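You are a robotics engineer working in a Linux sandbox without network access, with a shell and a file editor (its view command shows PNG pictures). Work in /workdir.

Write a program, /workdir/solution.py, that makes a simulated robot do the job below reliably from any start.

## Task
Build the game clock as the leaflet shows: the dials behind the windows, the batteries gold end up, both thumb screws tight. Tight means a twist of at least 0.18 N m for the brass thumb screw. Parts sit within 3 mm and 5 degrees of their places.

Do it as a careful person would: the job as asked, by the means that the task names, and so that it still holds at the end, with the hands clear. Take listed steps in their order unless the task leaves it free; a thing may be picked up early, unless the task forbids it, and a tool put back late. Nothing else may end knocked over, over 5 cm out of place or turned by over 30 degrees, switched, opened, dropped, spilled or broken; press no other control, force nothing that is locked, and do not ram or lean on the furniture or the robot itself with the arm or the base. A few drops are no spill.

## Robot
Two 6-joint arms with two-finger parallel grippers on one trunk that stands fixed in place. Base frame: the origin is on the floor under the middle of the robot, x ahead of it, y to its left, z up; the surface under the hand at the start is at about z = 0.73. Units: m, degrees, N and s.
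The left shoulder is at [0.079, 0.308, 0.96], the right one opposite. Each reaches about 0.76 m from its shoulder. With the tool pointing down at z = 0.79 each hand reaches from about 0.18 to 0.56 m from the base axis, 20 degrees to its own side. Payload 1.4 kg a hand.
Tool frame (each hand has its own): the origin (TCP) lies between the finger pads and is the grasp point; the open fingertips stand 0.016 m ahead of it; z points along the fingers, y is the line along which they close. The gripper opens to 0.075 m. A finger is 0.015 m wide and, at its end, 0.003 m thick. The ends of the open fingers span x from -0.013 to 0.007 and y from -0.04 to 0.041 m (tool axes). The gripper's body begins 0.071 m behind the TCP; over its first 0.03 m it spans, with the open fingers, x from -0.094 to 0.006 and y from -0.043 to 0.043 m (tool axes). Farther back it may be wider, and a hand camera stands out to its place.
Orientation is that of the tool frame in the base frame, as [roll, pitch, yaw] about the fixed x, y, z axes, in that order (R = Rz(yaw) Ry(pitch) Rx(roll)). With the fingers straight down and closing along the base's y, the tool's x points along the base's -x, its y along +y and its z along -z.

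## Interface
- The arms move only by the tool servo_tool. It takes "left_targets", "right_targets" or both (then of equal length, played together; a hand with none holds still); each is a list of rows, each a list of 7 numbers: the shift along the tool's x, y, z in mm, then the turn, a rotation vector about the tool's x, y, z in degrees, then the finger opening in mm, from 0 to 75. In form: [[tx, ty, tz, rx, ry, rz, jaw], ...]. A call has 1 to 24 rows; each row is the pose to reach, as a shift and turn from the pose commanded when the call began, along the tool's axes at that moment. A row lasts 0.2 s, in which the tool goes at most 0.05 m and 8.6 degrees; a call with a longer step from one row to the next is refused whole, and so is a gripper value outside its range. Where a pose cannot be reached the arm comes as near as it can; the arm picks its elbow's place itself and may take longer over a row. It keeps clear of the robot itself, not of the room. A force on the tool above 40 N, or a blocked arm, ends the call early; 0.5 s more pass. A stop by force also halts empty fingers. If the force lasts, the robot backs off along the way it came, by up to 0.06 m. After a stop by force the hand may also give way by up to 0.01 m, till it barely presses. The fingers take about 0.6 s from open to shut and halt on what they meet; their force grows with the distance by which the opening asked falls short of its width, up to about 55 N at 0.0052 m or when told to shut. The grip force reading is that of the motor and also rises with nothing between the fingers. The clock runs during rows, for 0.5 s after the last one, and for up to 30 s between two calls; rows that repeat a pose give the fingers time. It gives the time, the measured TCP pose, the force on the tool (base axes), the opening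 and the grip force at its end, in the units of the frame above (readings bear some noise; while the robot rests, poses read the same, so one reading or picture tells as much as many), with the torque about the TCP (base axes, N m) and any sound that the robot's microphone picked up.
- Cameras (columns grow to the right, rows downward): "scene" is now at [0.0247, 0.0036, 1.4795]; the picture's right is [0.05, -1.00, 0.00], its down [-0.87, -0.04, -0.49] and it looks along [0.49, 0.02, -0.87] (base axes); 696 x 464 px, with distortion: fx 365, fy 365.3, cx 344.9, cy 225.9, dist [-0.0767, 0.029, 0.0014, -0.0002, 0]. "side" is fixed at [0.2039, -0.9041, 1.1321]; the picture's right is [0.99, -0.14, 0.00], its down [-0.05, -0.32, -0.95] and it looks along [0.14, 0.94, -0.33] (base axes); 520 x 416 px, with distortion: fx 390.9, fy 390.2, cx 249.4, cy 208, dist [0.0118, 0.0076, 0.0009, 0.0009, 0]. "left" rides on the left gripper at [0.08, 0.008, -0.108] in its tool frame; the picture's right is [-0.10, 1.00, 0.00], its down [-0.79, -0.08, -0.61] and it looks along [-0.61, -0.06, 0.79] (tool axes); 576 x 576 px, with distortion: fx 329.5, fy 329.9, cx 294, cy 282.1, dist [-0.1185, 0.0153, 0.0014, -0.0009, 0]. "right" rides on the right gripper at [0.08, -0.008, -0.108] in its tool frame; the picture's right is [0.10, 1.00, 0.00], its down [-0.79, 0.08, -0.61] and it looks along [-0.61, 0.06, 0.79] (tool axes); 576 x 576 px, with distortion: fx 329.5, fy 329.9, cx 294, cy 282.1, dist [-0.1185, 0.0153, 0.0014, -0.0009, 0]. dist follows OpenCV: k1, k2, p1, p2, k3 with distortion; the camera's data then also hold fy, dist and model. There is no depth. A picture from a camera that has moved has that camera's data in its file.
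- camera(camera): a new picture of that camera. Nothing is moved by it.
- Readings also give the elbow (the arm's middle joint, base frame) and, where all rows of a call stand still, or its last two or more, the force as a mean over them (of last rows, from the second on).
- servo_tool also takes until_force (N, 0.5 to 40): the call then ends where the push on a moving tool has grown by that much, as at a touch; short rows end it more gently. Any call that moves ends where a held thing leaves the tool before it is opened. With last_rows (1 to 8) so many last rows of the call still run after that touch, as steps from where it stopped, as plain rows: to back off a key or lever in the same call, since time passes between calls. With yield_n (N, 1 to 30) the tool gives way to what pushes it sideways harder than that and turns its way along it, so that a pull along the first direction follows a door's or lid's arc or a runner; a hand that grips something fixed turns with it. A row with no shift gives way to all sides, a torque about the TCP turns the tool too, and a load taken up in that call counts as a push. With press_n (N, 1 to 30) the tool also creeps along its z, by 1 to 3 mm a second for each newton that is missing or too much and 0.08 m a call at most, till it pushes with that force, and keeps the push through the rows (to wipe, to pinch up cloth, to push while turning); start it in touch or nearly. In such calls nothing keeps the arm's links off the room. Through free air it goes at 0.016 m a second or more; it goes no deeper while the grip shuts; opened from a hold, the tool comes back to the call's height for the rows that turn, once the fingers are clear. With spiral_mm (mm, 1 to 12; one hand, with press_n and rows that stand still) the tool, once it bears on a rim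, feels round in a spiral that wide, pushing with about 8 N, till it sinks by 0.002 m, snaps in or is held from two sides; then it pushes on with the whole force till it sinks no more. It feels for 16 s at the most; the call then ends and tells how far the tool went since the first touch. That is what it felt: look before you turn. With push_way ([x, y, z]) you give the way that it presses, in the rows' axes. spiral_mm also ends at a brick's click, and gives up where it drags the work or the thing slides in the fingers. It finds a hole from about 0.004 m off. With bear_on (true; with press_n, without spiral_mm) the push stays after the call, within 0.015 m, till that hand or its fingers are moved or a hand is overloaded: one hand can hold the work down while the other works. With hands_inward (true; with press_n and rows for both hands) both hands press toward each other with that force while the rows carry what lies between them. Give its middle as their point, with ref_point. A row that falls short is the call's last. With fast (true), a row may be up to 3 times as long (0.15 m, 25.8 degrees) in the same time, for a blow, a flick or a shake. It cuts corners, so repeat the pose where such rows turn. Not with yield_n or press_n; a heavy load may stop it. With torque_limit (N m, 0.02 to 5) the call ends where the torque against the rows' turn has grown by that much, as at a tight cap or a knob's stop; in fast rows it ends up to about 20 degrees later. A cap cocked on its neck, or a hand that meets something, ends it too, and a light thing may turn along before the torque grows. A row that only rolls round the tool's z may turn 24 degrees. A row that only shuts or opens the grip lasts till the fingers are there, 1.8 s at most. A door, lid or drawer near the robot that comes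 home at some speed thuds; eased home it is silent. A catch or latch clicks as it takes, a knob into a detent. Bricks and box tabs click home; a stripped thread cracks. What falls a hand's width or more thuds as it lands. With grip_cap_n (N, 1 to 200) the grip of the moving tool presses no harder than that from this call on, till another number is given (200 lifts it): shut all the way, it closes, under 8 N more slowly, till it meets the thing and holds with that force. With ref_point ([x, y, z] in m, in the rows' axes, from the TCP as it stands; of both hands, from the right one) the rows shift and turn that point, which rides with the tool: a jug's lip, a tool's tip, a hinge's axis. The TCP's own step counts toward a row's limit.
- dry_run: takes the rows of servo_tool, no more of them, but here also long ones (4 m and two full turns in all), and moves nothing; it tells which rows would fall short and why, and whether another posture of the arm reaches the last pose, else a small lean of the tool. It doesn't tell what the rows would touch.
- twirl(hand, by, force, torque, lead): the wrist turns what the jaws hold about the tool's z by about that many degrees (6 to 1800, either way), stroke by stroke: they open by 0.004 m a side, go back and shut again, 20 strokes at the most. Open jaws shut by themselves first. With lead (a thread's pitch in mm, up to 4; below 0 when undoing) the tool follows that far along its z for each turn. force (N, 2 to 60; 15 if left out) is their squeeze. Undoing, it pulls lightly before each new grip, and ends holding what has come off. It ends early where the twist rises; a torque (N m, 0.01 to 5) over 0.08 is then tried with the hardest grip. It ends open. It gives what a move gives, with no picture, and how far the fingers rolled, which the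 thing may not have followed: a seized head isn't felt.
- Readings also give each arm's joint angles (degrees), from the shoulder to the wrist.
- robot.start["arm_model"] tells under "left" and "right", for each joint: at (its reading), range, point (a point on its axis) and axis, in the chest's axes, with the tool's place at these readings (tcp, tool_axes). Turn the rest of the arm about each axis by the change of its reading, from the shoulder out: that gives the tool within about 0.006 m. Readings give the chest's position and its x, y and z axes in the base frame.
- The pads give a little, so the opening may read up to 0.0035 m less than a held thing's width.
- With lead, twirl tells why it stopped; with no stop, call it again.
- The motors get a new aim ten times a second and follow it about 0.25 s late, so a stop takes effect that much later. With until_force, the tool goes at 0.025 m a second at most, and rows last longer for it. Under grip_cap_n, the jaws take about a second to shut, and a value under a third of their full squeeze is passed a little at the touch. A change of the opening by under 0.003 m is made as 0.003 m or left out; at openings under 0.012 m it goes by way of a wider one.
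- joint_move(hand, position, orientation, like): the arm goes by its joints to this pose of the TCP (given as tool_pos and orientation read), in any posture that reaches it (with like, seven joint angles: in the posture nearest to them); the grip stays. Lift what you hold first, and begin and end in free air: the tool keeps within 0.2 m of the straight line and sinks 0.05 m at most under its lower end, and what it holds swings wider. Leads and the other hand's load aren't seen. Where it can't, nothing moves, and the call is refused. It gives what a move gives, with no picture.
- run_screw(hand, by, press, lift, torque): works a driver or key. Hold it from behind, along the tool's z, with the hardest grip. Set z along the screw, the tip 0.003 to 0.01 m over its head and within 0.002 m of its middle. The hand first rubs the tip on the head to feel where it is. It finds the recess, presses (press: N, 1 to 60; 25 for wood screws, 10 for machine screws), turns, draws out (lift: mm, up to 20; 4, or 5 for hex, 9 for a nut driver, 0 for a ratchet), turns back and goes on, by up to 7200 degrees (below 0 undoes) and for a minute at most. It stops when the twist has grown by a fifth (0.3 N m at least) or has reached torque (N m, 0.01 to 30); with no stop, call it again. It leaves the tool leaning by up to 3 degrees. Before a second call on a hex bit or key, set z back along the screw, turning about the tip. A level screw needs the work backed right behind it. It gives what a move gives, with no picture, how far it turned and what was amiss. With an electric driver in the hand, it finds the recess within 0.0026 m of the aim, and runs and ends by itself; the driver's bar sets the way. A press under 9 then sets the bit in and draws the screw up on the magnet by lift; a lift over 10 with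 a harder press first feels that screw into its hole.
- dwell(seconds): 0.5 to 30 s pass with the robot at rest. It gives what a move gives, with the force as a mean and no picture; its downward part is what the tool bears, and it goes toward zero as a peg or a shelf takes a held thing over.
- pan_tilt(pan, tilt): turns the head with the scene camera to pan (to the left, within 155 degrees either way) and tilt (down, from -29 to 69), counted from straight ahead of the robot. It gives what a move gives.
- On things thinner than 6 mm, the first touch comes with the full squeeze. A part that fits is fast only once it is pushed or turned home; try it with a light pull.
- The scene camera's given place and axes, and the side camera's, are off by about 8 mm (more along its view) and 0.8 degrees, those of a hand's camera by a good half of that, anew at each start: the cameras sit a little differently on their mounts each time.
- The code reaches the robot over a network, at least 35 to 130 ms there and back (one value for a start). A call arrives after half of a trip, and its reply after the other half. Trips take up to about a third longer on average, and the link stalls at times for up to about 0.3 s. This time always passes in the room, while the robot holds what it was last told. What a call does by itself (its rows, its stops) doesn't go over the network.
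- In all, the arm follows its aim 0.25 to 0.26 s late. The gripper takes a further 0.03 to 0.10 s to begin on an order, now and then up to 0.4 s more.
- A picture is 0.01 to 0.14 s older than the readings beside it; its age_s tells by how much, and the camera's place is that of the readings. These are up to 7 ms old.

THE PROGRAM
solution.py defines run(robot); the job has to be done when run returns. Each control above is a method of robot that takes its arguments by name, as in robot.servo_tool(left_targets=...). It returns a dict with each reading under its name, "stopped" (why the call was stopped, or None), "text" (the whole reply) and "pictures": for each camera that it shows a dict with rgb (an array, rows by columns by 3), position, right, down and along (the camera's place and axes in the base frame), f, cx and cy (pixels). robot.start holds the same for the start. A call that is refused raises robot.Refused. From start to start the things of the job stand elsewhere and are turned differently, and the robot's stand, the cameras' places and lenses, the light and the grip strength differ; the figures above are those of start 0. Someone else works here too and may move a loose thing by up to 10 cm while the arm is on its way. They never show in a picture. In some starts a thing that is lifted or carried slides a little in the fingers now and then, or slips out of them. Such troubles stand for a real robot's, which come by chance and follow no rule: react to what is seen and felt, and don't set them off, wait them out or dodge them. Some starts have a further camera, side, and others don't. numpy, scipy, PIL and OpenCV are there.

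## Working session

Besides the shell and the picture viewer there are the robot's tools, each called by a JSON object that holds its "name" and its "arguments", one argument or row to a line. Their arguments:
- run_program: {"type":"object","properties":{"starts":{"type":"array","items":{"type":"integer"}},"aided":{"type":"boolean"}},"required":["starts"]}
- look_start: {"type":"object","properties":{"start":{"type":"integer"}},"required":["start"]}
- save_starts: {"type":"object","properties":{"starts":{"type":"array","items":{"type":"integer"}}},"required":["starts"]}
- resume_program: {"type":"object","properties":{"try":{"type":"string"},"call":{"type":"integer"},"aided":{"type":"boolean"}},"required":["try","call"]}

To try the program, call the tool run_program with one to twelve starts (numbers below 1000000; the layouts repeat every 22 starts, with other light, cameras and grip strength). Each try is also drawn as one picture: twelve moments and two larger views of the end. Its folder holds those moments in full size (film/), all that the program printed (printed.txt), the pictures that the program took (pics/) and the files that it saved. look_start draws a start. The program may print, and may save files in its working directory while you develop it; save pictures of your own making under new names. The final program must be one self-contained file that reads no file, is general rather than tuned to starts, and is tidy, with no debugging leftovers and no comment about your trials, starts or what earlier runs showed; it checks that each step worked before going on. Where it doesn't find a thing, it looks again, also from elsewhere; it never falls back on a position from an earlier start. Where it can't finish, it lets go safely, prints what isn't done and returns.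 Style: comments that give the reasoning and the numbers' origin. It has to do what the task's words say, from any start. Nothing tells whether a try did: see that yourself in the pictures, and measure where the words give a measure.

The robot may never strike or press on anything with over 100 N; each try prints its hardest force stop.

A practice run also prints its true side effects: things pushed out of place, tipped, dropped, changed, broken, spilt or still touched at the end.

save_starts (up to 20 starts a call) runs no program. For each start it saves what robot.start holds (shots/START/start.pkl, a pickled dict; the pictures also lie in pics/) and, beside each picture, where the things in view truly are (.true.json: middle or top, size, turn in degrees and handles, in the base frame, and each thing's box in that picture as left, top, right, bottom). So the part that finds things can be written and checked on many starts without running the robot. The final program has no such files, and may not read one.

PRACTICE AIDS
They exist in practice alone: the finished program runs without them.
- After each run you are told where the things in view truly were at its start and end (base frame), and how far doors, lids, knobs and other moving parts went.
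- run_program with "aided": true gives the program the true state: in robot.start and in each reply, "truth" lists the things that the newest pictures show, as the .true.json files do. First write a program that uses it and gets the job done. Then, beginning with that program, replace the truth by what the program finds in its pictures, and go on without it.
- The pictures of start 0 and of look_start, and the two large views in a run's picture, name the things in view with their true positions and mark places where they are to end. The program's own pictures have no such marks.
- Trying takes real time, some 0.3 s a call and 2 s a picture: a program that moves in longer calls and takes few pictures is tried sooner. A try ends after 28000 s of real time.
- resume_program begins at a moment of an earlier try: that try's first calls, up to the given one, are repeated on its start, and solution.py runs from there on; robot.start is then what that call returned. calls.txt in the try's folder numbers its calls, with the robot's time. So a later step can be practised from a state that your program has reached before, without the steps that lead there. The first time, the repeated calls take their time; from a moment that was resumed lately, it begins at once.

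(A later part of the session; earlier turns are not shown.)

```bash
cd /workdir; cat src/75_planning.py
```

```text
# ------------------------------------------------------------------------------- planning
# Costs are sums of small numbers, 1 for a mild drawback; what can't be done costs infinity.

RISE = 0.04  # how far the hand comes straight down on a part, and lifts it
STROKE_GAP = 10 * MM  # how much wider than a screw's head the fingers go back round it
STOPOVER = 4  # the cost of putting a part down to grip it anew
# The upright hand round the head of a screw that stands in the case, every 15 degrees of roll.
TWIRLS = pose(about(Z, np.arange(24) * 15 * DEG) @ FLANGE[:3, :3], 0.137 * Z)


def cheapest(costs):
    return np.unravel_index(np.argmin(costs), costs.shape)


class Move:
    """One carrying of a thing: the hand, its grip, and the thing's poses as they suit that grip.

    end: the number of the goal that it goes to, or None for a stopover.
    """

    def __init__(self, hand, grips, grip, start, goal, end):
        self.hand, self.grip, self.start, self.goal, self.end = hand, grip, start, goal, end
        self.tool, self.width = grips.tool[grip], grips.width[grip]
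        self.approach, self.opening = grips.approach[grip], grips.opening[grip]


class Planner:
    """Chooses hands, grips and places. Its tables of costs run over (pose, hand, grip)."""

    def __init__(self, world, hands):
        self.world, self.hands = world, hands
        self.grips = {kind: Grips(kind) for kind in PINCHES}
        self.seats = seats(self.grips)

    def strain(self, tools, low=0, high=RISE):
        """The cost of each hand's posture (last axis) on the straight way up from tool poses."""
        ends = np.array([shifted(tools, np.multiply.outer(rise, Z)) for rise in (low, high)])
        costs = []
        for hand in self.hands:
            q = solve(hand.arm.base, ends) - hand.arm.errors[0]
            spare = room(q).min(0)
            cost = 1.5 * np.clip(1 - spare / (20 * DEG), 0, 1) ** 2
            cost += np.clip(np.abs(q[0, ..., 4]) / (40 * DEG) - 1, 0, 2)
            costs.append(np.where(spare > 4 * DEG, cost, np.inf))
        # The wrist has to stay off the slab that the arms stand on.
        wrist = apply(ends[0], inv(FLANGE)[:3, 3])
        slab = np.where((wrist[..., 0] < 0.21) & (wrist[..., 2] < 0.96), np.inf, 0)
        return np.stack(costs, -1) + slab[..., None]

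    def stances(self, tools, width, scene, low=0, high=RISE, cost=0, usable=workable):
        """The costs of tools (pose, grip) that are open so wide, among the things of a scene."""
        low, width, cost = (np.broadcast_to(a, tools.shape[:2]) for a in (low, width, cost))
        cost = cost + 3 * np.abs(tools[..., 2, 1])
        costs = np.full((*tools.shape[:2], 2), np.inf)
        some = usable(tools) & np.isfinite(cost)
        costs[some] = cost[some, None] + self.strain(tools[some], low[some], high)
        for hand, table in zip(self.hands, np.moveaxis(costs, -1, 0)):
            for share in (0, 0.5, 1):
                some = np.isfinite(table)
                if some.any():
                    rise = low[some] + share * (high - low[some])
                    q = hand.arm.angles(shifted(tools[some], np.outer(rise, Z)))
                    clear = hand.clearance(q, width[some], scene=scene, cap=0.012, alone=True)
                    table[some] += np.where(clear > 3 * MM, 0.7 * (1 - clear / 0.012) ** 2, np.inf)
        return np.swapaxes(costs, 1, 2)

    def picks(self, thing, T, ghosts=(), gone=()):
        """The poses that are like T, and the costs of the grips on a thing that lies so.

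        ghosts: (shape, pose) of what will be there by then. gone: things that will not.
        """
        world, grips, poses = self.world, self.grips[thing.kind], alike(thing.kind, T)
        tools = poses[:, None] @ grips.approach
        cost = np.zeros(tools.shape[:2])
        for failure in thing.failures:
            cost += 3 * (norm(tools - failure).sum(-1) < 0.8)
        inside = [(t.shape, T @ t.local) for t in world.children(thing)]
        costs = self.stances(tools, grips.opening, world.obstacles(thing, *gone) + inside + list(ghosts), cost=cost)
        if thing.kind == "pane" and thing.parent:
            # The holder needs room to turn with the pane.
            v, g = np.nonzero(np.isfinite(costs).any(1) & (grips.opening > grips.width + WIDE + MM))
            turned = tools[v, g] @ inv(poses[v] @ grips.tool[g]) @ thing.parent.pose()
            points = self.outline("pane holder", turned)
            scene = world.obstacles(thing.parent, *gone) + list(ghosts)
            tight = nearest(points, np.zeros(points.shape[1]), scene, 0.01) < 3 * MM
            costs[v[tight], :, g[tight]] += 20
        return poses, costs

    def holding(self, thing):
        """The same for a thing that is in a hand: only the grip that it has is possible."""
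        grips = self.grips[thing.kind]
        off = gap(inv(thing.local), grips.tool)
        costs = np.full((1, 2, len(off)), np.inf)
        costs[0, self.world.arms.index(thing.parent),
              np.argmin(norm(off[:, :3]) + 0.05 * norm(off[:, 3:]) + 1e-4 * grips.cost)] = 0
        return thing.pose()[None], costs

    def puts(self, thing, seat, T):
        """The same for a seat, with the case at pose T."""
        grips, poses = self.grips[seat.kind], T @ seat.poses
        scene = self.world.obstacles(self.world.case, thing)
        costs = self.stances(poses[:, None] @ grips.tool, grips.width + NARROW, scene,
                             seat.drop, seat.over, seat.cost)
        for move in seat.failures:
            costs[:, self.hands.index(move.hand), move.grip] += 0.7
            costs[move.end, self.hands.index(move.hand)] += 0.7
        return poses, costs

    def places(self, yaws):
        """Poses on a 2 cm grid on the table, where it is known and within reach."""
        ground, every = self.world.ground, np.s_[::2, ::2]
        fine = (ground.inside > 0.02) & (ground.apart > 0) & (ground.reach < 0.56) & (ground.reach > 0.18)
        spots = pose(p=ground.points.reshape(*ground.SIZE, 3)[every][fine[every]])
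        return (spots[:, None] @ pose(about(Z, np.arange(yaws) * 2 * np.pi / yaws))).reshape(-1, 4, 4)

    def outline(self, kind, poses):
        """Points along the edges of the box round a kind, about 10 mm apart."""
        shape = SHAPES[kind]
        ticks = [np.linspace(a, b, int((b - a) / 0.012) + 2) for a, b in zip(shape.low, shape.high)]
        return apply(poses, np.vstack([grid(*[t if j == k else t[[0, -1]] for j, t in enumerate(ticks)])
                                       for k in range(3)]))

    def elbow_room(self, kind, poses, scene, cap):
        """How far a kind at these poses stays from other things, the unknown and the table's edge."""
        ground, points = self.world.ground, self.outline(kind, poses)
        known = np.minimum(ground.at(ground.inside, points) + 0.01, ground.at(ground.apart, points) + 0.02)
        return np.minimum(known.min(1), nearest(points, np.zeros(points.shape[1]), scene, cap))

    def stopovers(self, thing, scene):
        """Poses on the table in which a thing could be left: the poses, rough costs of the
        grips there, and a fee for each."""
        kind, grips, found = thing.kind, self.grips[thing.kind], []
        for n, rest in enumerate(RESTING[kind]):
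            upright = kind in ROUND and abs(rest[2, 2]) > 0.99
            places = self.world.rng.permutation(self.places(1 if upright else 12))[:1500]
            free = self.elbow_room(kind, places @ rest, scene, 0.05)
            order = np.argsort(-free, kind="stable")[:120 if n else 400]
            order = order[free[order] > 0.015]
            tools = alike(kind, rest)[:, None] @ grips.tool
            some = workable(tools)
            widths = np.broadcast_to(grips.opening, some.shape)[some]
            some[some] = (apply(tools[some], hand_points(widths))[..., 2] - HAND_RADII).min(1) > 0
            costs = np.full((len(grips.tool), len(order), 2), np.inf)
            np.minimum.at(costs, np.nonzero(some)[1], self.strain(places[order] @ tools[some][:, None]))
            found.append((places[order] @ rest, np.moveaxis(costs, 0, -1),
                          STOPOVER + (n > 0) + 30 * (0.05 - free[order])))
        return map(np.concatenate, zip(*found))

    def plan(self, thing, goals, puts, ghosts=(), aside=False):
        """The cost of bringing a thing to one of the goals, and the next Move on that way.

        aside: that move has to be to a stopover, clear of the ghosts (things still to come).
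        """
        grips = self.grips[thing.kind]
        starts, picks = self.holding(thing) if thing.root() else self.picks(thing, thing.pose())
        take, onward = picks.min(0) + grips.cost, puts.min(0)

        def move(goals, puts, final):
            end, h, g = cheapest(take + puts)
            return Move(self.hands[h], grips, g, starts[picks[:, h, g].argmin()], goals[end], end if final else None)

        best = np.inf if aside else (take + onward).min(), move(goals, puts, True)
        # The pane could not be taken up again from the table.
        if best[0] < STOPOVER + 2 or thing.kind == "pane" and not aside:
            return best
        poses, rough, fees = self.stopovers(thing, self.world.obstacles(thing) + list(ghosts))
        if not len(poses):
            return best
        # What the rest of the way costs with each grip, and from each stopover.
        for _ in range(3):
            rest = fees + (rough + grips.cost + onward).min((1, 2))
            onward = np.minimum(onward, (rough + rest[:, None, None]).min(0))
        total = (take + rough).min((1, 2)) + rest
        for i in np.argsort(total)[:12]:
            if total[i] < best[0] - 0.5:
                stops, there = self.picks(thing, poses[i], ghosts)
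                cost = (take + there).min() + fees[i] + (there + grips.cost + onward).min()
                if cost < best[0]:
                    best = cost, move(stops, there, False)
        return best

    def topple(self, thing):
        """The like for a rocker on its side, which no grip can lay flat. It is let go leaning
        50 degrees, and falls by itself from 33 degrees on."""
        grips, scene = self.grips["rocker"], self.world.obstacles(thing)
        starts, picks = self.holding(thing) if thing.root() else self.picks(thing, thing.pose())
        take = picks.min(0) + grips.cost
        places = self.world.rng.permutation(self.places(12))[:1500]
        places = places[np.argsort(-self.elbow_room("rocker", places, scene, 0.06), kind="stable")[:60]]
        goals = np.concatenate([alike("rocker", T @ shifted(resting("rocker", (40, 0)), 4 * MM * Z)) for T in places])
        costs = take + self.stances(goals[:, None] @ grips.tool, grips.width + NARROW, scene, 3 * MM,
                                    cost=take.min(0), usable=lambda tools: tools[..., 2, 2] < -0.5)
        end, h, g = cheapest(costs)
        return costs.min(), Move(self.hands[h], grips, g, starts[picks[:, h, g].argmin()], goals[end], None)

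    def twirls(self, sites, seat):
        """The cost of turning a screw with the case at these sites, as (site, roll, hand); the
        wrist needs 30 degrees to either side of that roll."""
        costs = self.strain(sites[:, None] @ pose(p=seat.local[:3, 3] * (1, 1, 0)) @ TWIRLS, -0.01, 0.03)
        return np.max([np.roll(costs, k, 1) for k in range(-2, 3)], 0)

    def stroke(self, screw):
        """The best way to turn a screw that stands in the case: the hand, its grip, and the
        screw's poses (in the case) from the beginning of a stroke to its end."""
        grips, case = self.grips["screw"], self.world.case
        poses = pose(about(Z, -np.arange(24) * 15 * DEG), screw.local[:3, 3])
        costs = self.stances(case.pose() @ poses[:, None] @ grips.tool, grips.width + STROKE_GAP,
                             self.world.obstacles(screw), -3 * MM, 0.025, 3 * grips.cost)
        costs += (angle_between(grips.tool[:, :3, 2], -Z) / (20 * DEG)) ** 2
        # From 30 to 150 degrees a stroke; short strokes take long.
        lengths = range(3, 12)
        runs = np.array([np.mean([np.roll(costs, -k, 0) for k in range(n)], 0) + 10 / (n - 1) for n in lengths])
        n, first, h, g = cheapest(runs)
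        if not np.isfinite(runs.min()):
            raise Trouble("no hand can get at a screw to turn it", case)
        return self.hands[h], grips.tool[g], np.roll(poses, -first, 0)[:lengths[n]]

    def site(self, case, todo, loose):
        """Where the case is best put for the seats still to do, of which the first must be
        possible there. Returns that pose and the loose parts in the way; None if it stays."""
        world, ground = self.world, self.world.ground
        sites = np.concatenate([case.pose()[None], self.places(24)])
        cost = sum(np.minimum(self.twirls(sites, seat).min((1, 2)), 12) for seat in self.seats[-2:])
        order = np.r_[0, 1 + np.argsort(cost[1:] + world.rng.uniform(0, 6, len(sites) - 1))[:4000]]
        sites, cost = sites[order], cost[order]
        fixed = world.obstacles(case, *[t for t in loose if t.kind != "pane"])
        fee = np.where(self.elbow_room("case", sites, fixed, 0.02) > 0.012, 2.0, np.inf)
        points = self.outline("case", sites)
        cost += 20 * np.maximum(0.1 - ground.at(ground.free, points).min(1), 0)
        # A part close beside the case is hard to get at, and one closer still has to go first.
        apart = np.array([nearest(points, np.zeros(points.shape[1]), [(t.shape, t.pose())], 0.15) for t in loose])
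        fee += np.where(apart < 0.02, STOPOVER + 1, np.maximum(1.5 - 25 * apart, 0)).sum(0)
        fee[0] = 0
        order = np.r_[0, 1 + np.argsort((cost + fee)[1:] + world.rng.uniform(0, 4, len(sites) - 1))[:250]]
        sites, cost, apart = sites[order], (cost + fee)[order], apart[:, order]

        order = [seat.kind for seat in todo]

        def take(thing, ghosts=(), gone=()):
            return (self.picks(thing, thing.pose(), ghosts, gone)[1].min(0) + self.grips[thing.kind].cost).T

        def in_turn(thing, ghosts=()):
            """The costs of a part's grips once the parts before it are gone."""
            before = [t for t in loose if t.kind in order[:order.index(thing.kind)]]
            return take(thing, ghosts, [case] + before)

        def way(there, takes, detour):
            return np.minimum((there + takes).min((-1, -2)), there.min((-1, -2)) + takes.min() + detour)

        def effort(takes, sites=slice(None)):
            total = 0
            for n, (seat, g, there) in enumerate(works):
                ways = [way(there[sites], takes[t][g], np.inf if t.kind == "pane" else STOPOVER + 3)
                        for t in takes if t.kind == seat.kind]
                # What can't be done here takes another move of the case, but not once that is shut.
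                total += np.minimum(np.mean(ways or [0], 0), 1000 if not n else 14 if seat in self.seats[:7] else 40)
            return total

        works = []
        for seat in todo:
            some = np.arange(len(seat.poses)) % (1 + (seat.kind in ROUND)) == 0
            v, g = np.nonzero(np.isfinite(seat.cost) & some[:, None])
            tools = sites[:, None] @ seat.poses[v] @ self.grips[seat.kind].tool[g]
            works.append((seat, g, self.strain(tools, seat.drop[v, g], seat.over) + seat.cost[v, g, None]))
        takes = {thing: in_turn(thing) for thing in loose if thing.kind in order}
        cost[1:] += way(self.strain(sites[1:, None] @ self.grips["case"].tool), take(case), STOPOVER + 3)
        # The best few are checked with the case standing there, in the way of the fingers.
        best, hopes = (np.inf, 0, []), cost + effort(takes)
        for i in np.argsort(hopes)[:10]:
            if hopes[i] >= best[0]:
                break
            near = {t: d[i] for t, d in zip(loose, apart) if d[i] < 0.15 and t in takes}
            # The case may come to stand 8 mm nearer to a part than planned.
            ghosts = {t: shifted(sites[i], 8 * MM * bool(i) * unit((t.middle() - sites[i, :3, 3]) * (1, 1, 0)))
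                      for t in near}
            barred = {t: in_turn(t, [(case.shape, ghosts[t])]) for t in near}
            blockers = [t for t in near if i and (near[t] < 0.02 or barred[t].min() > take(t).min() + STOPOVER + 1)]
            total = cost[i] + effort(takes | {t: barred[t] for t in near if t not in blockers}, i)
            total += sum(take(t).min() + (STOPOVER + 1) * (near[t] >= 0.02) for t in blockers)
            if total < best[0]:
                best = total, i, blockers
        self.dev = best[0], hopes.min(), hopes[0]  # DEV
        return (sites[best[1]], best[2]) if best[1] else None
```

```bash
cd /workdir; cat src/85_job.py
```

```text
# ------------------------------------------------------------------------------------ job

class Builder:
    """Goes through the leaflet, one move at a time, and picks itself up when one goes wrong."""
    PATIENCE = 12  # moves, good or bad, that one step of the leaflet may take

    def __init__(self, robot):
        self.world = World(robot.start)
        self.hands = [Hand(robot, self.world, arm) for arm in self.world.arms]
        self.scout, self.planner = Scout(self.world, self.hands), Planner(self.world, self.hands)
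        self.seats = self.planner.seats
        self.active = self.hands[0]  # the hand that moved last
        self.site = None  # where the case is to go, and the parts that are in the way there
        self.placed = False  # the case stands where it can be worked on
        self.closed = 0  # the number of seats that are shut in, the top's included

    def use(self, hand):
        """Gives the table to one hand."""
        self.active = next(other for other in self.hands if other is not hand)
        self.active.park()
        self.active = hand
        return hand

    def todo(self):
        return [seat for seat in self.seats[self.closed:] if seat.thing is None]

    def loose(self):
        seated = [seat.thing for seat in self.seats]
        return [t for t in self.world.things if t.kind in PINCHES and t.kind != "case" and t not in seated]

    # -- finding things

    def missing(self, seats):
        """The kinds of which fewer have been seen twice than these seats need."""
        kinds = [seat.kind for seat in seats]
        known = [t.kind for t in self.loose() if (t.parent if t.kind == "pane" and not t.root() else t).belief > 1]
        cases = [self.world.case] if self.world.case else self.world.named("case")
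        return {kind for kind in kinds if known.count(kind) < kinds.count(kind)} | \
            (set() if any(case.belief > 1 for case in cases) else {"case"})

    def survey(self):
        """Looks over the table with both hands in turn, until all parts are known and a further
        picture would add less than about 250 square cm."""
        for hand in self.hands:
            hand.grip(0)
            hand.look()
        gains = [np.inf]
        for turns in range(10):
            hand = self.use(self.hands[turns % 2])
            gains += [self.scout.sweep(hand) for _ in range(4)]
            if turns and not self.missing(self.seats) and max(gains[-5], gains[-1]) < 45:
                break

    def nearest_hand(self, point):
        return min(self.hands, key=lambda hand: norm(hand.arm.base[:3, 3] - point)
                   - 0.1 * (hand is self.active) + (hand.held() is not None))

    def inspect(self, thing, **options):
        """Looks at a thing from elsewhere, with the hand that is nearer. Tells if it showed."""
        return self.scout.inspect(self.use(self.nearest_hand(thing.middle())), thing, **options)

    def seek(self, seats):
        """Looks for what these seats lack: first again at what was seen but once, then over the
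        table, beginning where it has been forgotten. Tells whether all is found."""
        for thing in list(self.world.children(None)):
            if thing.belief == 1 and thing in self.world.things and thing.kind in self.missing(seats):
                self.inspect(thing)
        for turns in range(6):
            if not self.missing(seats):
                break
            if turns == 2:
                self.scout.covered[:] = 0
            hand = self.use(self.hands[(self.hands.index(self.active) + (turns > 0)) % 2])
            for _ in range(3):
                if self.missing(seats):
                    self.scout.sweep(hand)
        return not self.missing(seats)

    def find(self, seats):
        if not self.seek(seats):
            raise Trouble("not found: " + ", ".join(self.missing(seats)))

    def choose_case(self):
        """Settles which thing is the case, and makes sure which side its windows are on."""
        self.find([])
        case = self.world.named("case")[0]
        for _ in range(4):
            if case.facing < 3 and case in self.world.things:
                self.inspect(case)
        say("facing %.1f" % case.facing)  # DEV
        if case not in self.world.things or case.facing < 1:
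            raise Trouble("the case's windows can't be made out")
        self.world.case = case

    # -- moving things

    def carry(self, thing, plan, seat=None):
        """Makes the next move of a plan (cost, Move). Tells whether that reached the goal."""
        cost, move = plan
        if not np.isfinite(cost):
            raise Trouble(f"there is no way to bring the {thing.kind} to its place", thing)
        say(thing.kind, move.hand.arm.name, "cost %.1f" % cost, move.end, "tilt %.0f/%.0f" % tuple(angle_between(np.array([move.start @ move.tool, move.goal @ move.tool])[:, :3, 2], -Z) / DEG), "skew %.0f" % (norm(gap(move.tool, move.approach)[3:]) / DEG), "t", move.hand.reply["time_s"])  # DEV
        self.use(move.hand)
        carry = Carry(self.world, move, thing)
        if not thing.root():
            try:
                carry.pick()
            except Trouble:
                thing.failures.append(move.start @ move.approach)
                raise
        if seat and move.end is not None:
            try:
                carry.insert(seat)
            except Trouble:
                seat.failures.append(move)
                move.hand.balks += 1
                raise
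        else:
            carry.put()
        return move.end is not None

    def set_down(self, thing):
        """Puts what a hand holds on the table, wherever there is room."""
        anywhere = np.zeros((1, 2, len(self.planner.grips[thing.kind].tool)))
        self.carry(thing, self.planner.plan(thing, thing.pose()[None], anywhere, aside=True))

    def choose_site(self):
        """The case mostly stands too far out for the hands to work in it."""
        self.seek(self.todo())
        self.site = self.planner.site(self.world.case, self.todo(), self.loose())
        self.placed = self.site is None
        say("site", self.site and (np.round(self.site[0][:2, 3], 3), round(np.arctan2(self.site[0][1, 0], self.site[0][0, 0]) / DEG), [t.kind for t in self.site[1]]), np.round(self.planner.dev, 1))  # DEV

    def move_case(self):
        """Makes one move toward that. After trouble, the site is chosen anew."""
        case, planner, (site, blockers) = self.world.case, self.planner, self.site
        self.site = None
        if blockers:
            thing = blockers[0]
            seat = next(seat for seat in self.seats if seat.kind == thing.kind)
            if thing in self.world.things:
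                self.carry(thing, planner.plan(thing, *planner.puts(thing, seat, site), [(case.shape, site)], True))
            self.site = site, blockers[1:]
        else:
            self.placed = self.carry(case, planner.plan(case, *planner.picks(case, site)))
            self.site = None if self.placed else (site, [])

    def install(self, seat):
        """Makes one move toward filling a seat."""
        self.find([seat])
        things = [t for t in self.loose() if t.kind == seat.kind]
        things = [t for t in things if t.root()] or things
        for thing in things:
            if not thing.root() and norm(seat.misfit(self.world.case, thing)[:3]) < 4 * MM:
                seat.thing = thing
                return self.confirm(seat)
        plans = [self.planner.topple(t) if t.kind == "rocker" and abs(t.pose()[2, 2]) < 0.5 else
                 self.planner.plan(t, *self.planner.puts(t, seat, self.world.case.pose())) for t in things]
        best = np.argmin([plan[0] + 3 * (t.belief < 2) for t, plan in zip(things, plans)])
        if not np.isfinite(plans[best][0]):
            # It may be the case's place that stands in the way.
            self.placed = self.closed > 0
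        if self.carry(things[best], plans[best], seat):
            self.confirm(seat)

    def confirm(self, seat):
        """Looks whether a part sits in its seat; if not, it is a loose part again.

        The hand felt it go in, so it takes pictures from two sides to say otherwise.
        """
        world, thing, against = self.world, seat.thing, 0
        for n in range(4):
            seat.fill(world, thing)
            if n:
                self.inspect(thing, distance=0.17)
            else:
                self.active.look()
            say("  seated", thing.seen == world.pictures, thing.hidden, thing.belief, seat.misfit(world.case, thing))  # DEV
            if not seat.holds(world.case, thing):
                against += 1
            elif thing.seen == world.pictures or not against and (n or thing.hidden):
                break
            if against == 2:
                seat.thing = None
                world.attach(thing, None)
                world.sought.add(seat.kind)
                raise Trouble(f"the {thing.kind} is not in its seat", thing)
        thing.play, thing.belief = None, 4
        if all(other.kind != seat.kind for other in self.todo()):
            world.sought.discard(seat.kind)
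            for spare in [t for t in self.loose() if t.kind == seat.kind]:
                world.forget(spare)
        if seat.kind == "top":
            self.close_case(seat)

    def close_case(self, seat):
        """From here on the case and its top are one thing, and nothing inside shows."""
        world, case = self.world, self.world.case
        for thing in world.children(case):
            world.forget(thing)
        case.kind, case.shape = "closed case", SHAPES["closed case"]
        world.sought = world.sought - {"case"} | {"closed case"}
        self.closed = self.seats.index(seat) + 1

    def tighten(self, seat):
        hand, tool, poses = self.planner.stroke(seat.thing)
        say("twirl", hand.arm.name, "tilt %.0f" % (angle_between(tool[:3, 2], -Z) / DEG), "stroke", 15 * len(poses) - 15, "t", hand.reply["time_s"])  # DEV
        Twirl(self.world, seat, self.use(hand), tool, poses).run()

    # -- when something goes wrong

    def recover(self, trouble):
        """Backs off, and finds out where things are now."""
        world, hand, suspect = self.world, self.active, trouble.thing
        if hand.lost_hold():
            suspect, hand.load = hand.held(), 0
            print(f"The {suspect.kind} was dropped.")
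            self.scout.forget(suspect.middle(), 0.25)
            if suspect is world.case:
                world.reset(suspect, pose(suspect.pose()[:3, :3], (*suspect.pose()[:2, 3], TABLE)), spread(10, 3))
                suspect.belief = 1
            else:
                world.forget(suspect)
        if not hand.held() and hand.arm.width > hand.jaw + 2 * MM:
            hand.grip(hand.arm.width + NARROW)
        if hand.arm.tool()[2, 3] < TABLE + 0.2:
            hand.rise(0.07)
        if suspect is not None and not suspect.root():
            self.scout.forget(suspect.middle(), 0.15)
            if suspect.kind == "pane" and suspect in world.things:
                suspect = suspect.parent
            for _ in range(2):
                if suspect not in world.things or self.inspect(suspect):
                    break
            else:
                suspect.belief = min(suspect.belief, 1) - 1
                if suspect.parent is None and suspect is not world.case:
                    world.forget(suspect)

    # -- the whole job

    def next_step(self):
        """The name of the first step that is still to do, and a function that makes one move of it."""
        world = self.world
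        if world.case is None:
            return "finding the case", self.choose_case
        todo, held = self.todo(), self.active.held()
        # A part that will not go in may sit otherwise in the fingers than it seems to.
        if held and (not (self.placed and todo and held.kind == todo[0].kind)
                     or self.active.balks > 1 and held.kind != "pane"):
            return f"putting down the {held.kind}", lambda: self.set_down(held)
        if world.case.belief < 2:
            return "finding the case", lambda: self.find([])
        for seat in self.seats[self.closed:]:
            if seat.thing and seat.thing.belief <= 0 and not held and seat.twist < Twirl.NEEDED:
                return f"checking the {seat.kind}", lambda: self.confirm(seat)
        if not self.placed:
            return ("moving the case", self.move_case) if self.site else ("choosing its place", self.choose_site)
        if todo:
            return f"the {todo[0].kind} (part {self.seats.index(todo[0]) + 1})", lambda: self.install(todo[0])
        for seat in self.seats[-2:]:
            if seat.twist < Twirl.NEEDED:
                return f"tightening screw {self.seats.index(seat) - 8}", lambda: self.tighten(seat)
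        return None, None

    def build(self):
        tries = {}
        while (step := self.next_step())[0]:
            name, move = step
            tries[name] = tries.get(name, 0) + 1
            if tries[name] > self.PATIENCE:
                print(f"Giving up on {name}.")
                return
            self.mark(name)  # DEV
            self.attempt(move)

    def attempt(self, move):
        """Makes a move; after trouble it recovers, and from trouble in that as well."""
        for _ in range(3):
            try:
                return move()
            except Trouble as trouble:
                print(f"Trouble: {trouble}.")
                move = lambda trouble=trouble: self.recover(trouble)

    def finish(self):
        """Puts down what is held, takes the hands clear and says how things stand."""
        for hand in self.hands:
            if hand.held():
                self.attempt(lambda: self.set_down(hand.held()))
        for hand in sorted(self.hands, key=lambda hand: hand is not self.active):
            self.active = hand
            self.attempt(hand.park)
        undone = [f"the {seat.kind} is not in" for seat in self.todo()]
        undone += ["a screw is not tight" for seat in self.seats[-2:] if seat.thing and seat.twist < Twirl.NEEDED]
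        twists = " and ".join(f"{seat.twist:.2f}" for seat in self.seats[-2:])
        print("Not done: " + "; ".join(undone) if undone else f"The clock is built; its screws took {twists} N m.")

    def mark(self, *a):  # DEV
        pass  # DEV


def run(robot):
    builder = Builder(robot)
    builder.attempt(builder.survey)
    builder.build()
    builder.finish()
```

```bash
cd /workdir; cat src/80_handling.py
```

```text
# ------------------------------------------------------------------------------- handling

# Weights in N, from how far the arm sags under them.
WEIGHTS = {"case": 7.0, "top": 1.0, "movement": 0.6, "pane": 0.5}


class Carry:
    """Carries out one Move: takes the thing up, and sets it down or into its seat."""

    def __init__(self, world, move, thing):
        self.world, self.move, self.thing, self.hand, self.arm = world, move, thing, move.hand, move.hand.arm

    def pads(self):
        return self.arm.tool() @ pose(p=PAD * Z)

    def shown(self, thing):
        return thing in self.world.things and thing.seen == self.world.pictures

    def grip(self, rise=0.0):
        return shifted(like(self.thing.kind, self.thing.pose(), self.move.start) @ self.move.approach, rise * Z)

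    def approach(self):
        """Comes down on the thing in stages. Each picture shows whether it is still there, and
        the nearer ones where it is to a fraction of a millimetre."""
        hand, thing = self.hand, self.thing
        hand.grip(self.move.opening)
        planned, sightings = self.grip(), []
        for stage in range(3):
            if stage == 0:
                high = hand.raised(self.arm.angles(self.grip(RISE)), 0.07)
                if hand.clearance(high[None])[0] < 0.01:
                    continue
                hand.travel(high)
            elif stage == 1:
                hand.travel(self.arm.angles(self.grip(RISE)))
            else:
                hand.glide(self.grip(0.012))
            belief, blocked = thing.belief, stage == 2 and self.arm.tool()[2, 3] > self.grip(0.018)[2, 3]
            hand.look()
            if blocked:
                raise Trouble(f"something is in the way above the {thing.kind}", thing)
            # The pane hardly shows edge on, but its holder does.
            sightings.append(stage > 0 and (self.shown(thing) or self.shown(thing.parent)))
            change = gap(planned, self.grip())
            say("  look", stage, self.shown(thing), thing.hidden, change)  # DEV
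            if thing not in self.world.things or thing.belief < belief:
                raise Trouble(f"the {thing.kind} is not where it was", thing)
            if norm(change[:3]) > 8 * MM or norm(change[3:]) > 8 * DEG:
                raise Trouble(f"the {thing.kind} lies otherwise than it seemed")
        if not any(sightings):
            raise Trouble(f"the {thing.kind} can't be made out from above it", thing)

    def pick(self):
        world, hand, thing, move = self.world, self.hand, self.thing, self.move
        self.approach()
        # The joints stick, so the hand lands a millimetre or two off; by much more if it meets
        # something. Across the fingers there is the most room for that.
        bias = np.zeros(6)
        for tolerance in (1.8 * MM, 2.2 * MM, 2.6 * MM, 3.2 * MM):
            hand.glide(self.grip() @ nudge(bias), 3 * MM, free=False)
            miss = gap(self.grip(), self.arm.tool())
            say("  miss", miss)  # DEV
            if norm(miss[:3] * (1, 0.6, 1)) < tolerance:
                break
            hand.glide(self.grip(0.012))
            bias[:3] -= 0.6 * np.clip(miss[:3], -3 * MM, 3 * MM)
        else:
            raise Trouble(f"the hand does not get down to the {thing.kind}", thing)
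        hand.grip(0)
        say("  width %.1f of %.1f, %.0f N" % (self.arm.width / MM, move.width / MM, hand.reply[self.arm.name + "_grip_force"]))  # DEV
        # The pads give by up to 3.5 mm.
        if not max(move.width - 4 * MM, move.width / 3) < self.arm.width < move.width + 2.5 * MM:
            hand.grip(move.opening)
            world.unsettle(thing, spread((3, 3, 0.1), (0.1, 0.1, 5)))
            raise Trouble(f"the fingers did not close on the {thing.kind} as they should", thing)
        # The pads centre the thing and turn it flat to them; along them it stays as it was.
        pads, ideal = self.pads(), self.arm.tool() @ inv(move.tool)
        stood = like(thing.kind, thing.pose(), move.start)
        off = gap(pads, stood @ move.approach @ inv(move.tool) @ inv(ideal) @ pads) * (1, 0, 1, 0, 1, 0)
        held = pads @ nudge(off) @ inv(pads) @ ideal
        if thing.kind == "pane":
            world.sought.discard("pane")
            world.reset(thing.parent, held @ inv(stood) @ thing.parent.pose(), spread((3, 3, 0.2), (0.2, 0.2, 3)))
        world.reset(thing, held, spread((1, 0.3, 1), (0.7, 1.5, 0.7)), self.arm, pads)
        thing.play = world.doubt(thing, spread((3, 0.1, 3), (0.3, 7, 0.3)), pads)
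        hand.span, hand.balks = self.arm.width, 0
        self.weigh(sum(WEIGHTS.get(t.kind, 0.2) for t in [thing] + world.children(thing)))
        hand.glide(shifted(self.arm.tool(), RISE * Z), 4 * MM)
        self.check_hold()

    def weigh(self, load):
        """The links bend unseen under a load, by about 0.4 degrees under the case."""
        self.world.moved(self.arm, abs(load - self.hand.load) * 8 * DEG)
        self.hand.load = load

    def check_hold(self):
        """Looks at the thing in the fingers, where it may have slid. Tells whether it showed."""
        if self.hand.lost_hold():
            raise Trouble(f"the {self.thing.kind} slipped out of the fingers")
        self.world.unsettle(self.thing, spread((0.4, 0.03, 0.4), (0.05, 0.5, 0.05)), self.pads())
        before = self.thing.local  # DEV
        self.hand.look()
        say("  hold", self.shown(self.thing), self.thing.hidden, "case", self.shown(self.world.case), gap(before, self.thing.local))  # DEV
        return self.shown(self.thing)

    def aim(self, T):
        """The tool's pose that brings the thing to pose T."""
        return T @ inv(like(self.thing.kind, self.thing.local, inv(self.move.tool)))

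    def let_go(self, parent, rise):
        hand = self.hand
        self.weigh(0)
        self.world.attach(self.thing, parent)
        hand.grip(self.move.width + NARROW)
        # A finger that lies under the thing has to be drawn out lengthwise.
        tool = self.arm.tool()
        away = shifted(tool, rise * (Z if workable(tool) else -tool[:3, 2]))
        try:
            hand.glide(away, 4 * MM, free=False)
        except Stopped:
            # The robot also stops where a finger that still brushed the thing comes off it.
            hand.glide(away, 4 * MM, free=False)

    def put(self):
        """Sets the thing down on the table, and opens only when the table bears it."""
        world, hand, thing, goal = self.world, self.hand, self.thing, self.move.goal
        hand.travel(self.arm.angles(self.aim(shifted(goal, RISE * Z))))
        self.check_hold()
        others = world.obstacles()
        if nearest(apply(goal, thing.shape.body)[None], np.zeros(len(thing.shape.body)), others, 0.01)[0] < 2 * MM:
            raise Trouble(f"the place for the {thing.kind} is no longer free")
        hand.glide(self.aim(shifted(goal, 0.01 * Z)))
        hand.glide(self.aim(shifted(goal, -3 * MM * Z)), 2 * MM, free=False)
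        if hand.load > 1:
            self.weigh(0)
            hand.glide(self.aim(shifted(goal, -3 * MM * Z)), free=False)
        say("  down", gap(self.aim(goal), self.arm.tool()))  # DEV
        if thing.pose()[2, 3] > goal[2, 3] + 7 * MM:
            raise Trouble(f"something is under the {thing.kind}")
        self.let_go(None, RISE)
        world.reset(thing, goal, spread((3, 3, 0.2), (0.3, 0.3, 4)))
        thing.failures.clear()
        if not workable(self.arm.tool()):
            world.forget(thing)
        hand.look()
        say("  put", self.shown(thing), gap(goal, thing.pose()))  # DEV

    def insert(self, seat):
        """Puts the thing into its seat, and lets go once it is in."""
        world, hand, thing, case = self.world, self.hand, self.thing, self.world.case
        local, drop = seat.poses[self.move.end], seat.drop[self.move.end, self.move.grip]

        def aim(height, aside=np.zeros(3)):
            return self.aim(case.pose() @ shifted(local @ pose(about(Z, aside[2])), (*aside[:2], height)))

        found, planned = case.seen >= world.pictures - 1, aim(0)
        for stage in range(2):
            if stage:
                hand.glide(aim(seat.mouth + 5 * MM))
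            else:
                hand.travel(self.arm.angles(aim(seat.over + 8 * MM * (seat.kind != "pane"))))
            belief = case.belief
            self.check_hold()
            found = self.shown(case) or not stage and self.peek(aim(seat.over + 0.015)) or found
            # A poor fit in plain view is a warning; if it comes back, it is the light's doing.
            misfits = stage and not self.shown(case) and not case.hidden and len(seat.failures) < 2
            if case.belief < belief or misfits or stage and not found:
                raise Trouble("the case is not where it was", case)
            change = gap(planned, aim(0))
            if norm(change[:3]) > 15 * MM or norm(change[3:]) > 8 * DEG:
                raise Trouble(f"the case has moved, or the {thing.kind} in the fingers")
            if not stage and norm(seat.misfit(case, thing)[:2]) > 3 * MM:
                hand.travel(self.arm.angles(aim(seat.over)))
        if not (self.peck(seat, aim, drop) and self.check_depth(seat)):
            height = seat.misfit(case, thing)[2]
            hand.glide(shifted(self.arm.tool(), max(seat.over - height, 0.01) * Z), free=False)
            raise Trouble(f"the {thing.kind} does not go in", case)
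        self.let_go(case, seat.over - drop)
        seat.fill(world, thing)

    def check_depth(self, seat):
        """The hand also gets down if the thing slides up in it, or goes down beside the case."""
        self.check_hold()
        off = seat.misfit(self.world.case, self.thing)
        say("  depth", off)  # DEV
        return norm(off[:2]) < 5.5 * MM and off[2] < seat.inside + 2 * MM

    def peek(self, hover):
        """Looks past a thing that hides the case, from one side or the other. Tells if it showed."""
        case = self.world.case
        asides = self.arm.angles(shifted(hover, np.outer((0.07, -0.07, 0.11, -0.11), case.pose()[:3, 1])))
        for q in asides[room(asides) > 6 * DEG][:3]:
            if self.hand.route(self.arm.q, q, self.hand.burden()):
                self.hand.travel(q)
                self.check_hold()
                if self.shown(case):
                    return True
        return False

    def peck(self, seat, aim, drop):
        """Works the thing down to the height at which it may be let go. Tells if it got there.

        Each stroke aims 8 mm past where the thing was held up, which presses with about 3 N.
        If it does not get on, it is lifted and tried again: where it landed tells how to aim
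        better, and after a few tries the aim wanders outward, in case the pictures misled.
        """
        hand, level, stalls, bias = self.hand, seat.mouth, 0, np.zeros(3)
        way, reach = [], 8 * MM
        for count in range(40):
            wander = max(stalls - 3, 0) ** 0.5 * np.array(
                [0.5 * MM * np.cos(2.4 * stalls), 0.5 * MM * np.sin(2.4 * stalls), 0.15 * DEG * np.sin(stalls)])
            start = aim(level + 4 * MM, wander + bias) if stalls else self.arm.tool()
            way.append(hand.straight(start, aim(max(level - reach, drop - 3 * MM), wander + bias), 2.5 * MM))
            hand.follow(np.vstack(way), free=False)
            now = seat.misfit(self.world.case, self.thing)
            say("  peck", count, "mouth %.1f drop %.1f" % (seat.mouth / MM, drop / MM), now)  # DEV
            if hand.lost_hold():
                break
            if now[2] < drop + 1.5 * MM or stalls >= 2 and now[2] < seat.inside:
                return True
            if now[2] < level - 3.5 * MM:
                # It has gone in, so this is where the opening is.
                way, reach, level, stalls = [], 16 * MM, now[2], 0
                bias[:2] += wander[:2]
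                continue
            bias[:2] -= 0.4 * np.clip(now[:2] - wander[:2], -3 * MM, 3 * MM)
            self.world.unsettle(self.world.case, spread((0.3, 0.3, 0), (0, 0, 0.15)))
            if stalls % 4 == 1:
                self.check_hold()
            way, reach, level, stalls = [], 8 * MM, seat.misfit(self.world.case, self.thing)[2], stalls + 1
            way.append(hand.straight(self.arm.tool(), shifted(self.arm.tool(), 5 * MM * Z)))
        return False


class Twirl:
    """Runs a thumb screw down with the fingers, stroke by stroke, and tightens it."""
    PITCH, TRAVEL = 1.0 * MM, 6.3 * MM  # from where it stands on its thread, to the top's face
    NEEDED, AIM = 0.18, 0.25  # N m; the readings scatter by 0.04

    def __init__(self, world, seat, hand, tool, poses):
        self.world, self.seat, self.screw, self.hand, self.arm = world, seat, seat.thing, hand, hand.arm
        # 2 mm deeper than a pinch, so that the pads cover the whole rim.
        self.tool, self.first, self.span = shifted(tool, -2 * MM * Z), poses[0, :3, :3], (len(poses) - 1) * 15 * DEG
        self.opening = 23.6 * MM + STROKE_GAP
        self.hold = np.eye(4)  # where the fingers took hold, against where they should have
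        self.idle = [0.07]  # torques read while the screw ran freely: mostly the wrist's own friction

    def aim(self, angle, rise=0.0):
        """The tool's pose so far into a stroke. The screw turns clockwise, seen from above."""
        foot = (*self.seat.local[:2, 3], self.screw.local[2, 3] + rise)
        return self.world.case.pose() @ pose(about(Z, -np.asarray(angle)) @ self.first, foot) @ self.tool

    def roll(self, start, end, **options):
        """Rolls about the screw: shut, as the fingers took hold, and 1 mm down; open, as is best."""
        angles = np.linspace(start, end, int(abs(end - start) / (7.2 * DEG)) + 2)[1:]
        tools = self.aim(angles) if self.hand.jaw else self.aim(angles, -MM) @ self.hold
        self.hand.follow(self.arm.angles(tools), free=len(angles) > 3, **options)
        return self.hand.reply[self.arm.name + "_ft_torque"][2]

    def look(self):
        """The wrist has to circle the screw, which may drag the case along by some millimetres."""
        world, case = self.world, self.world.case
        before, belief = case.pose(), case.belief
        world.unsettle(case, spread((1.5, 1.5, 0), (0, 0, 0.8)))
        world.unsettle(self.screw, spread((0, 0, 0.3), 0))
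        self.hand.look()
        say("  screw", self.screw.seen == world.pictures, case.seen == world.pictures, self.seat.misfit(case, self.screw), gap(before, case.pose())[[0, 1, 5]].round(4) * 1000, gap(self.aim(0), self.arm.tool()))  # DEV
        if case.belief < belief or norm(gap(before, case.pose())[:3]) > 0.015:
            raise Trouble("the case is not where it was", case)

    def take_hold(self):
        if norm(gap(self.aim(0), self.arm.tool())[:3]) > 3 * MM:
            self.hand.glide(self.aim(0), 3 * MM, free=False)
        self.hand.grip(0)
        if self.arm.width < 19 * MM:
            raise Trouble("the fingers missed a screw's head", self.screw)
        self.hold, self.screw.belief = inv(self.aim(0)) @ self.arm.tool(), 4

    def firm_up(self):
        """Turns on in steps of 3 degrees, reading the twist. Returns what it surely reached."""
        twists = [0, 0]
        for angle in np.arange(3 * DEG, min(self.span, 45 * DEG), 3 * DEG):
            twists.append(self.roll(angle - 3 * DEG, angle) - np.median(self.idle))
            if min(twists[-2:]) > self.AIM:
                break
        say("  twists", np.round(twists, 2), np.median(self.idle))  # DEV
        return np.minimum(twists[1:], twists[:-1]).max(), angle

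    def run(self):
        hand, seat, screw = self.hand, self.seat, self.screw
        hand.grip(self.opening)
        hand.travel(self.arm.angles(self.aim(0, 0.025)))
        self.look()
        hand.glide(self.aim(0, 0.012))
        self.look()
        lowest, turned, firm = seat.local[2, 3] - self.TRAVEL, 0, 0
        # Half as many turns again as it takes.
        while turned < 1.5 * 2 * np.pi * self.TRAVEL / self.PITCH and firm < 4:
            self.take_hold()
            if firm:
                twist, angle = self.firm_up()
                seat.twist = max(seat.twist, twist)
                firm = 4 if twist > self.AIM else firm + 1 if twist > 0.1 else 0
            else:
                try:
                    torque, angle = self.roll(0, self.span, torque_limit=0.2), self.span
                    firm = int(torque > np.median(self.idle) + 0.12)
                    self.idle += [torque] * (not firm)
                except Stopped:
                    firm, angle = 1, norm(gap(self.aim(0), self.arm.tool())[3:])
            screw.local[2, 3] = max(screw.local[2, 3] - self.PITCH * angle / (2 * np.pi), lowest)
            hand.grip(self.opening)
            turned += angle
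            if firm < 4:
                self.roll(angle, 0)
                self.look()
        say("  turned %.0f" % (turned / DEG))  # DEV
        hand.glide(shifted(self.arm.tool(), 0.025 * Z), 4 * MM, free=False)
        self.look()
        if seat.twist < self.NEEDED:
            raise Trouble("a screw does not get tight", screw)
```

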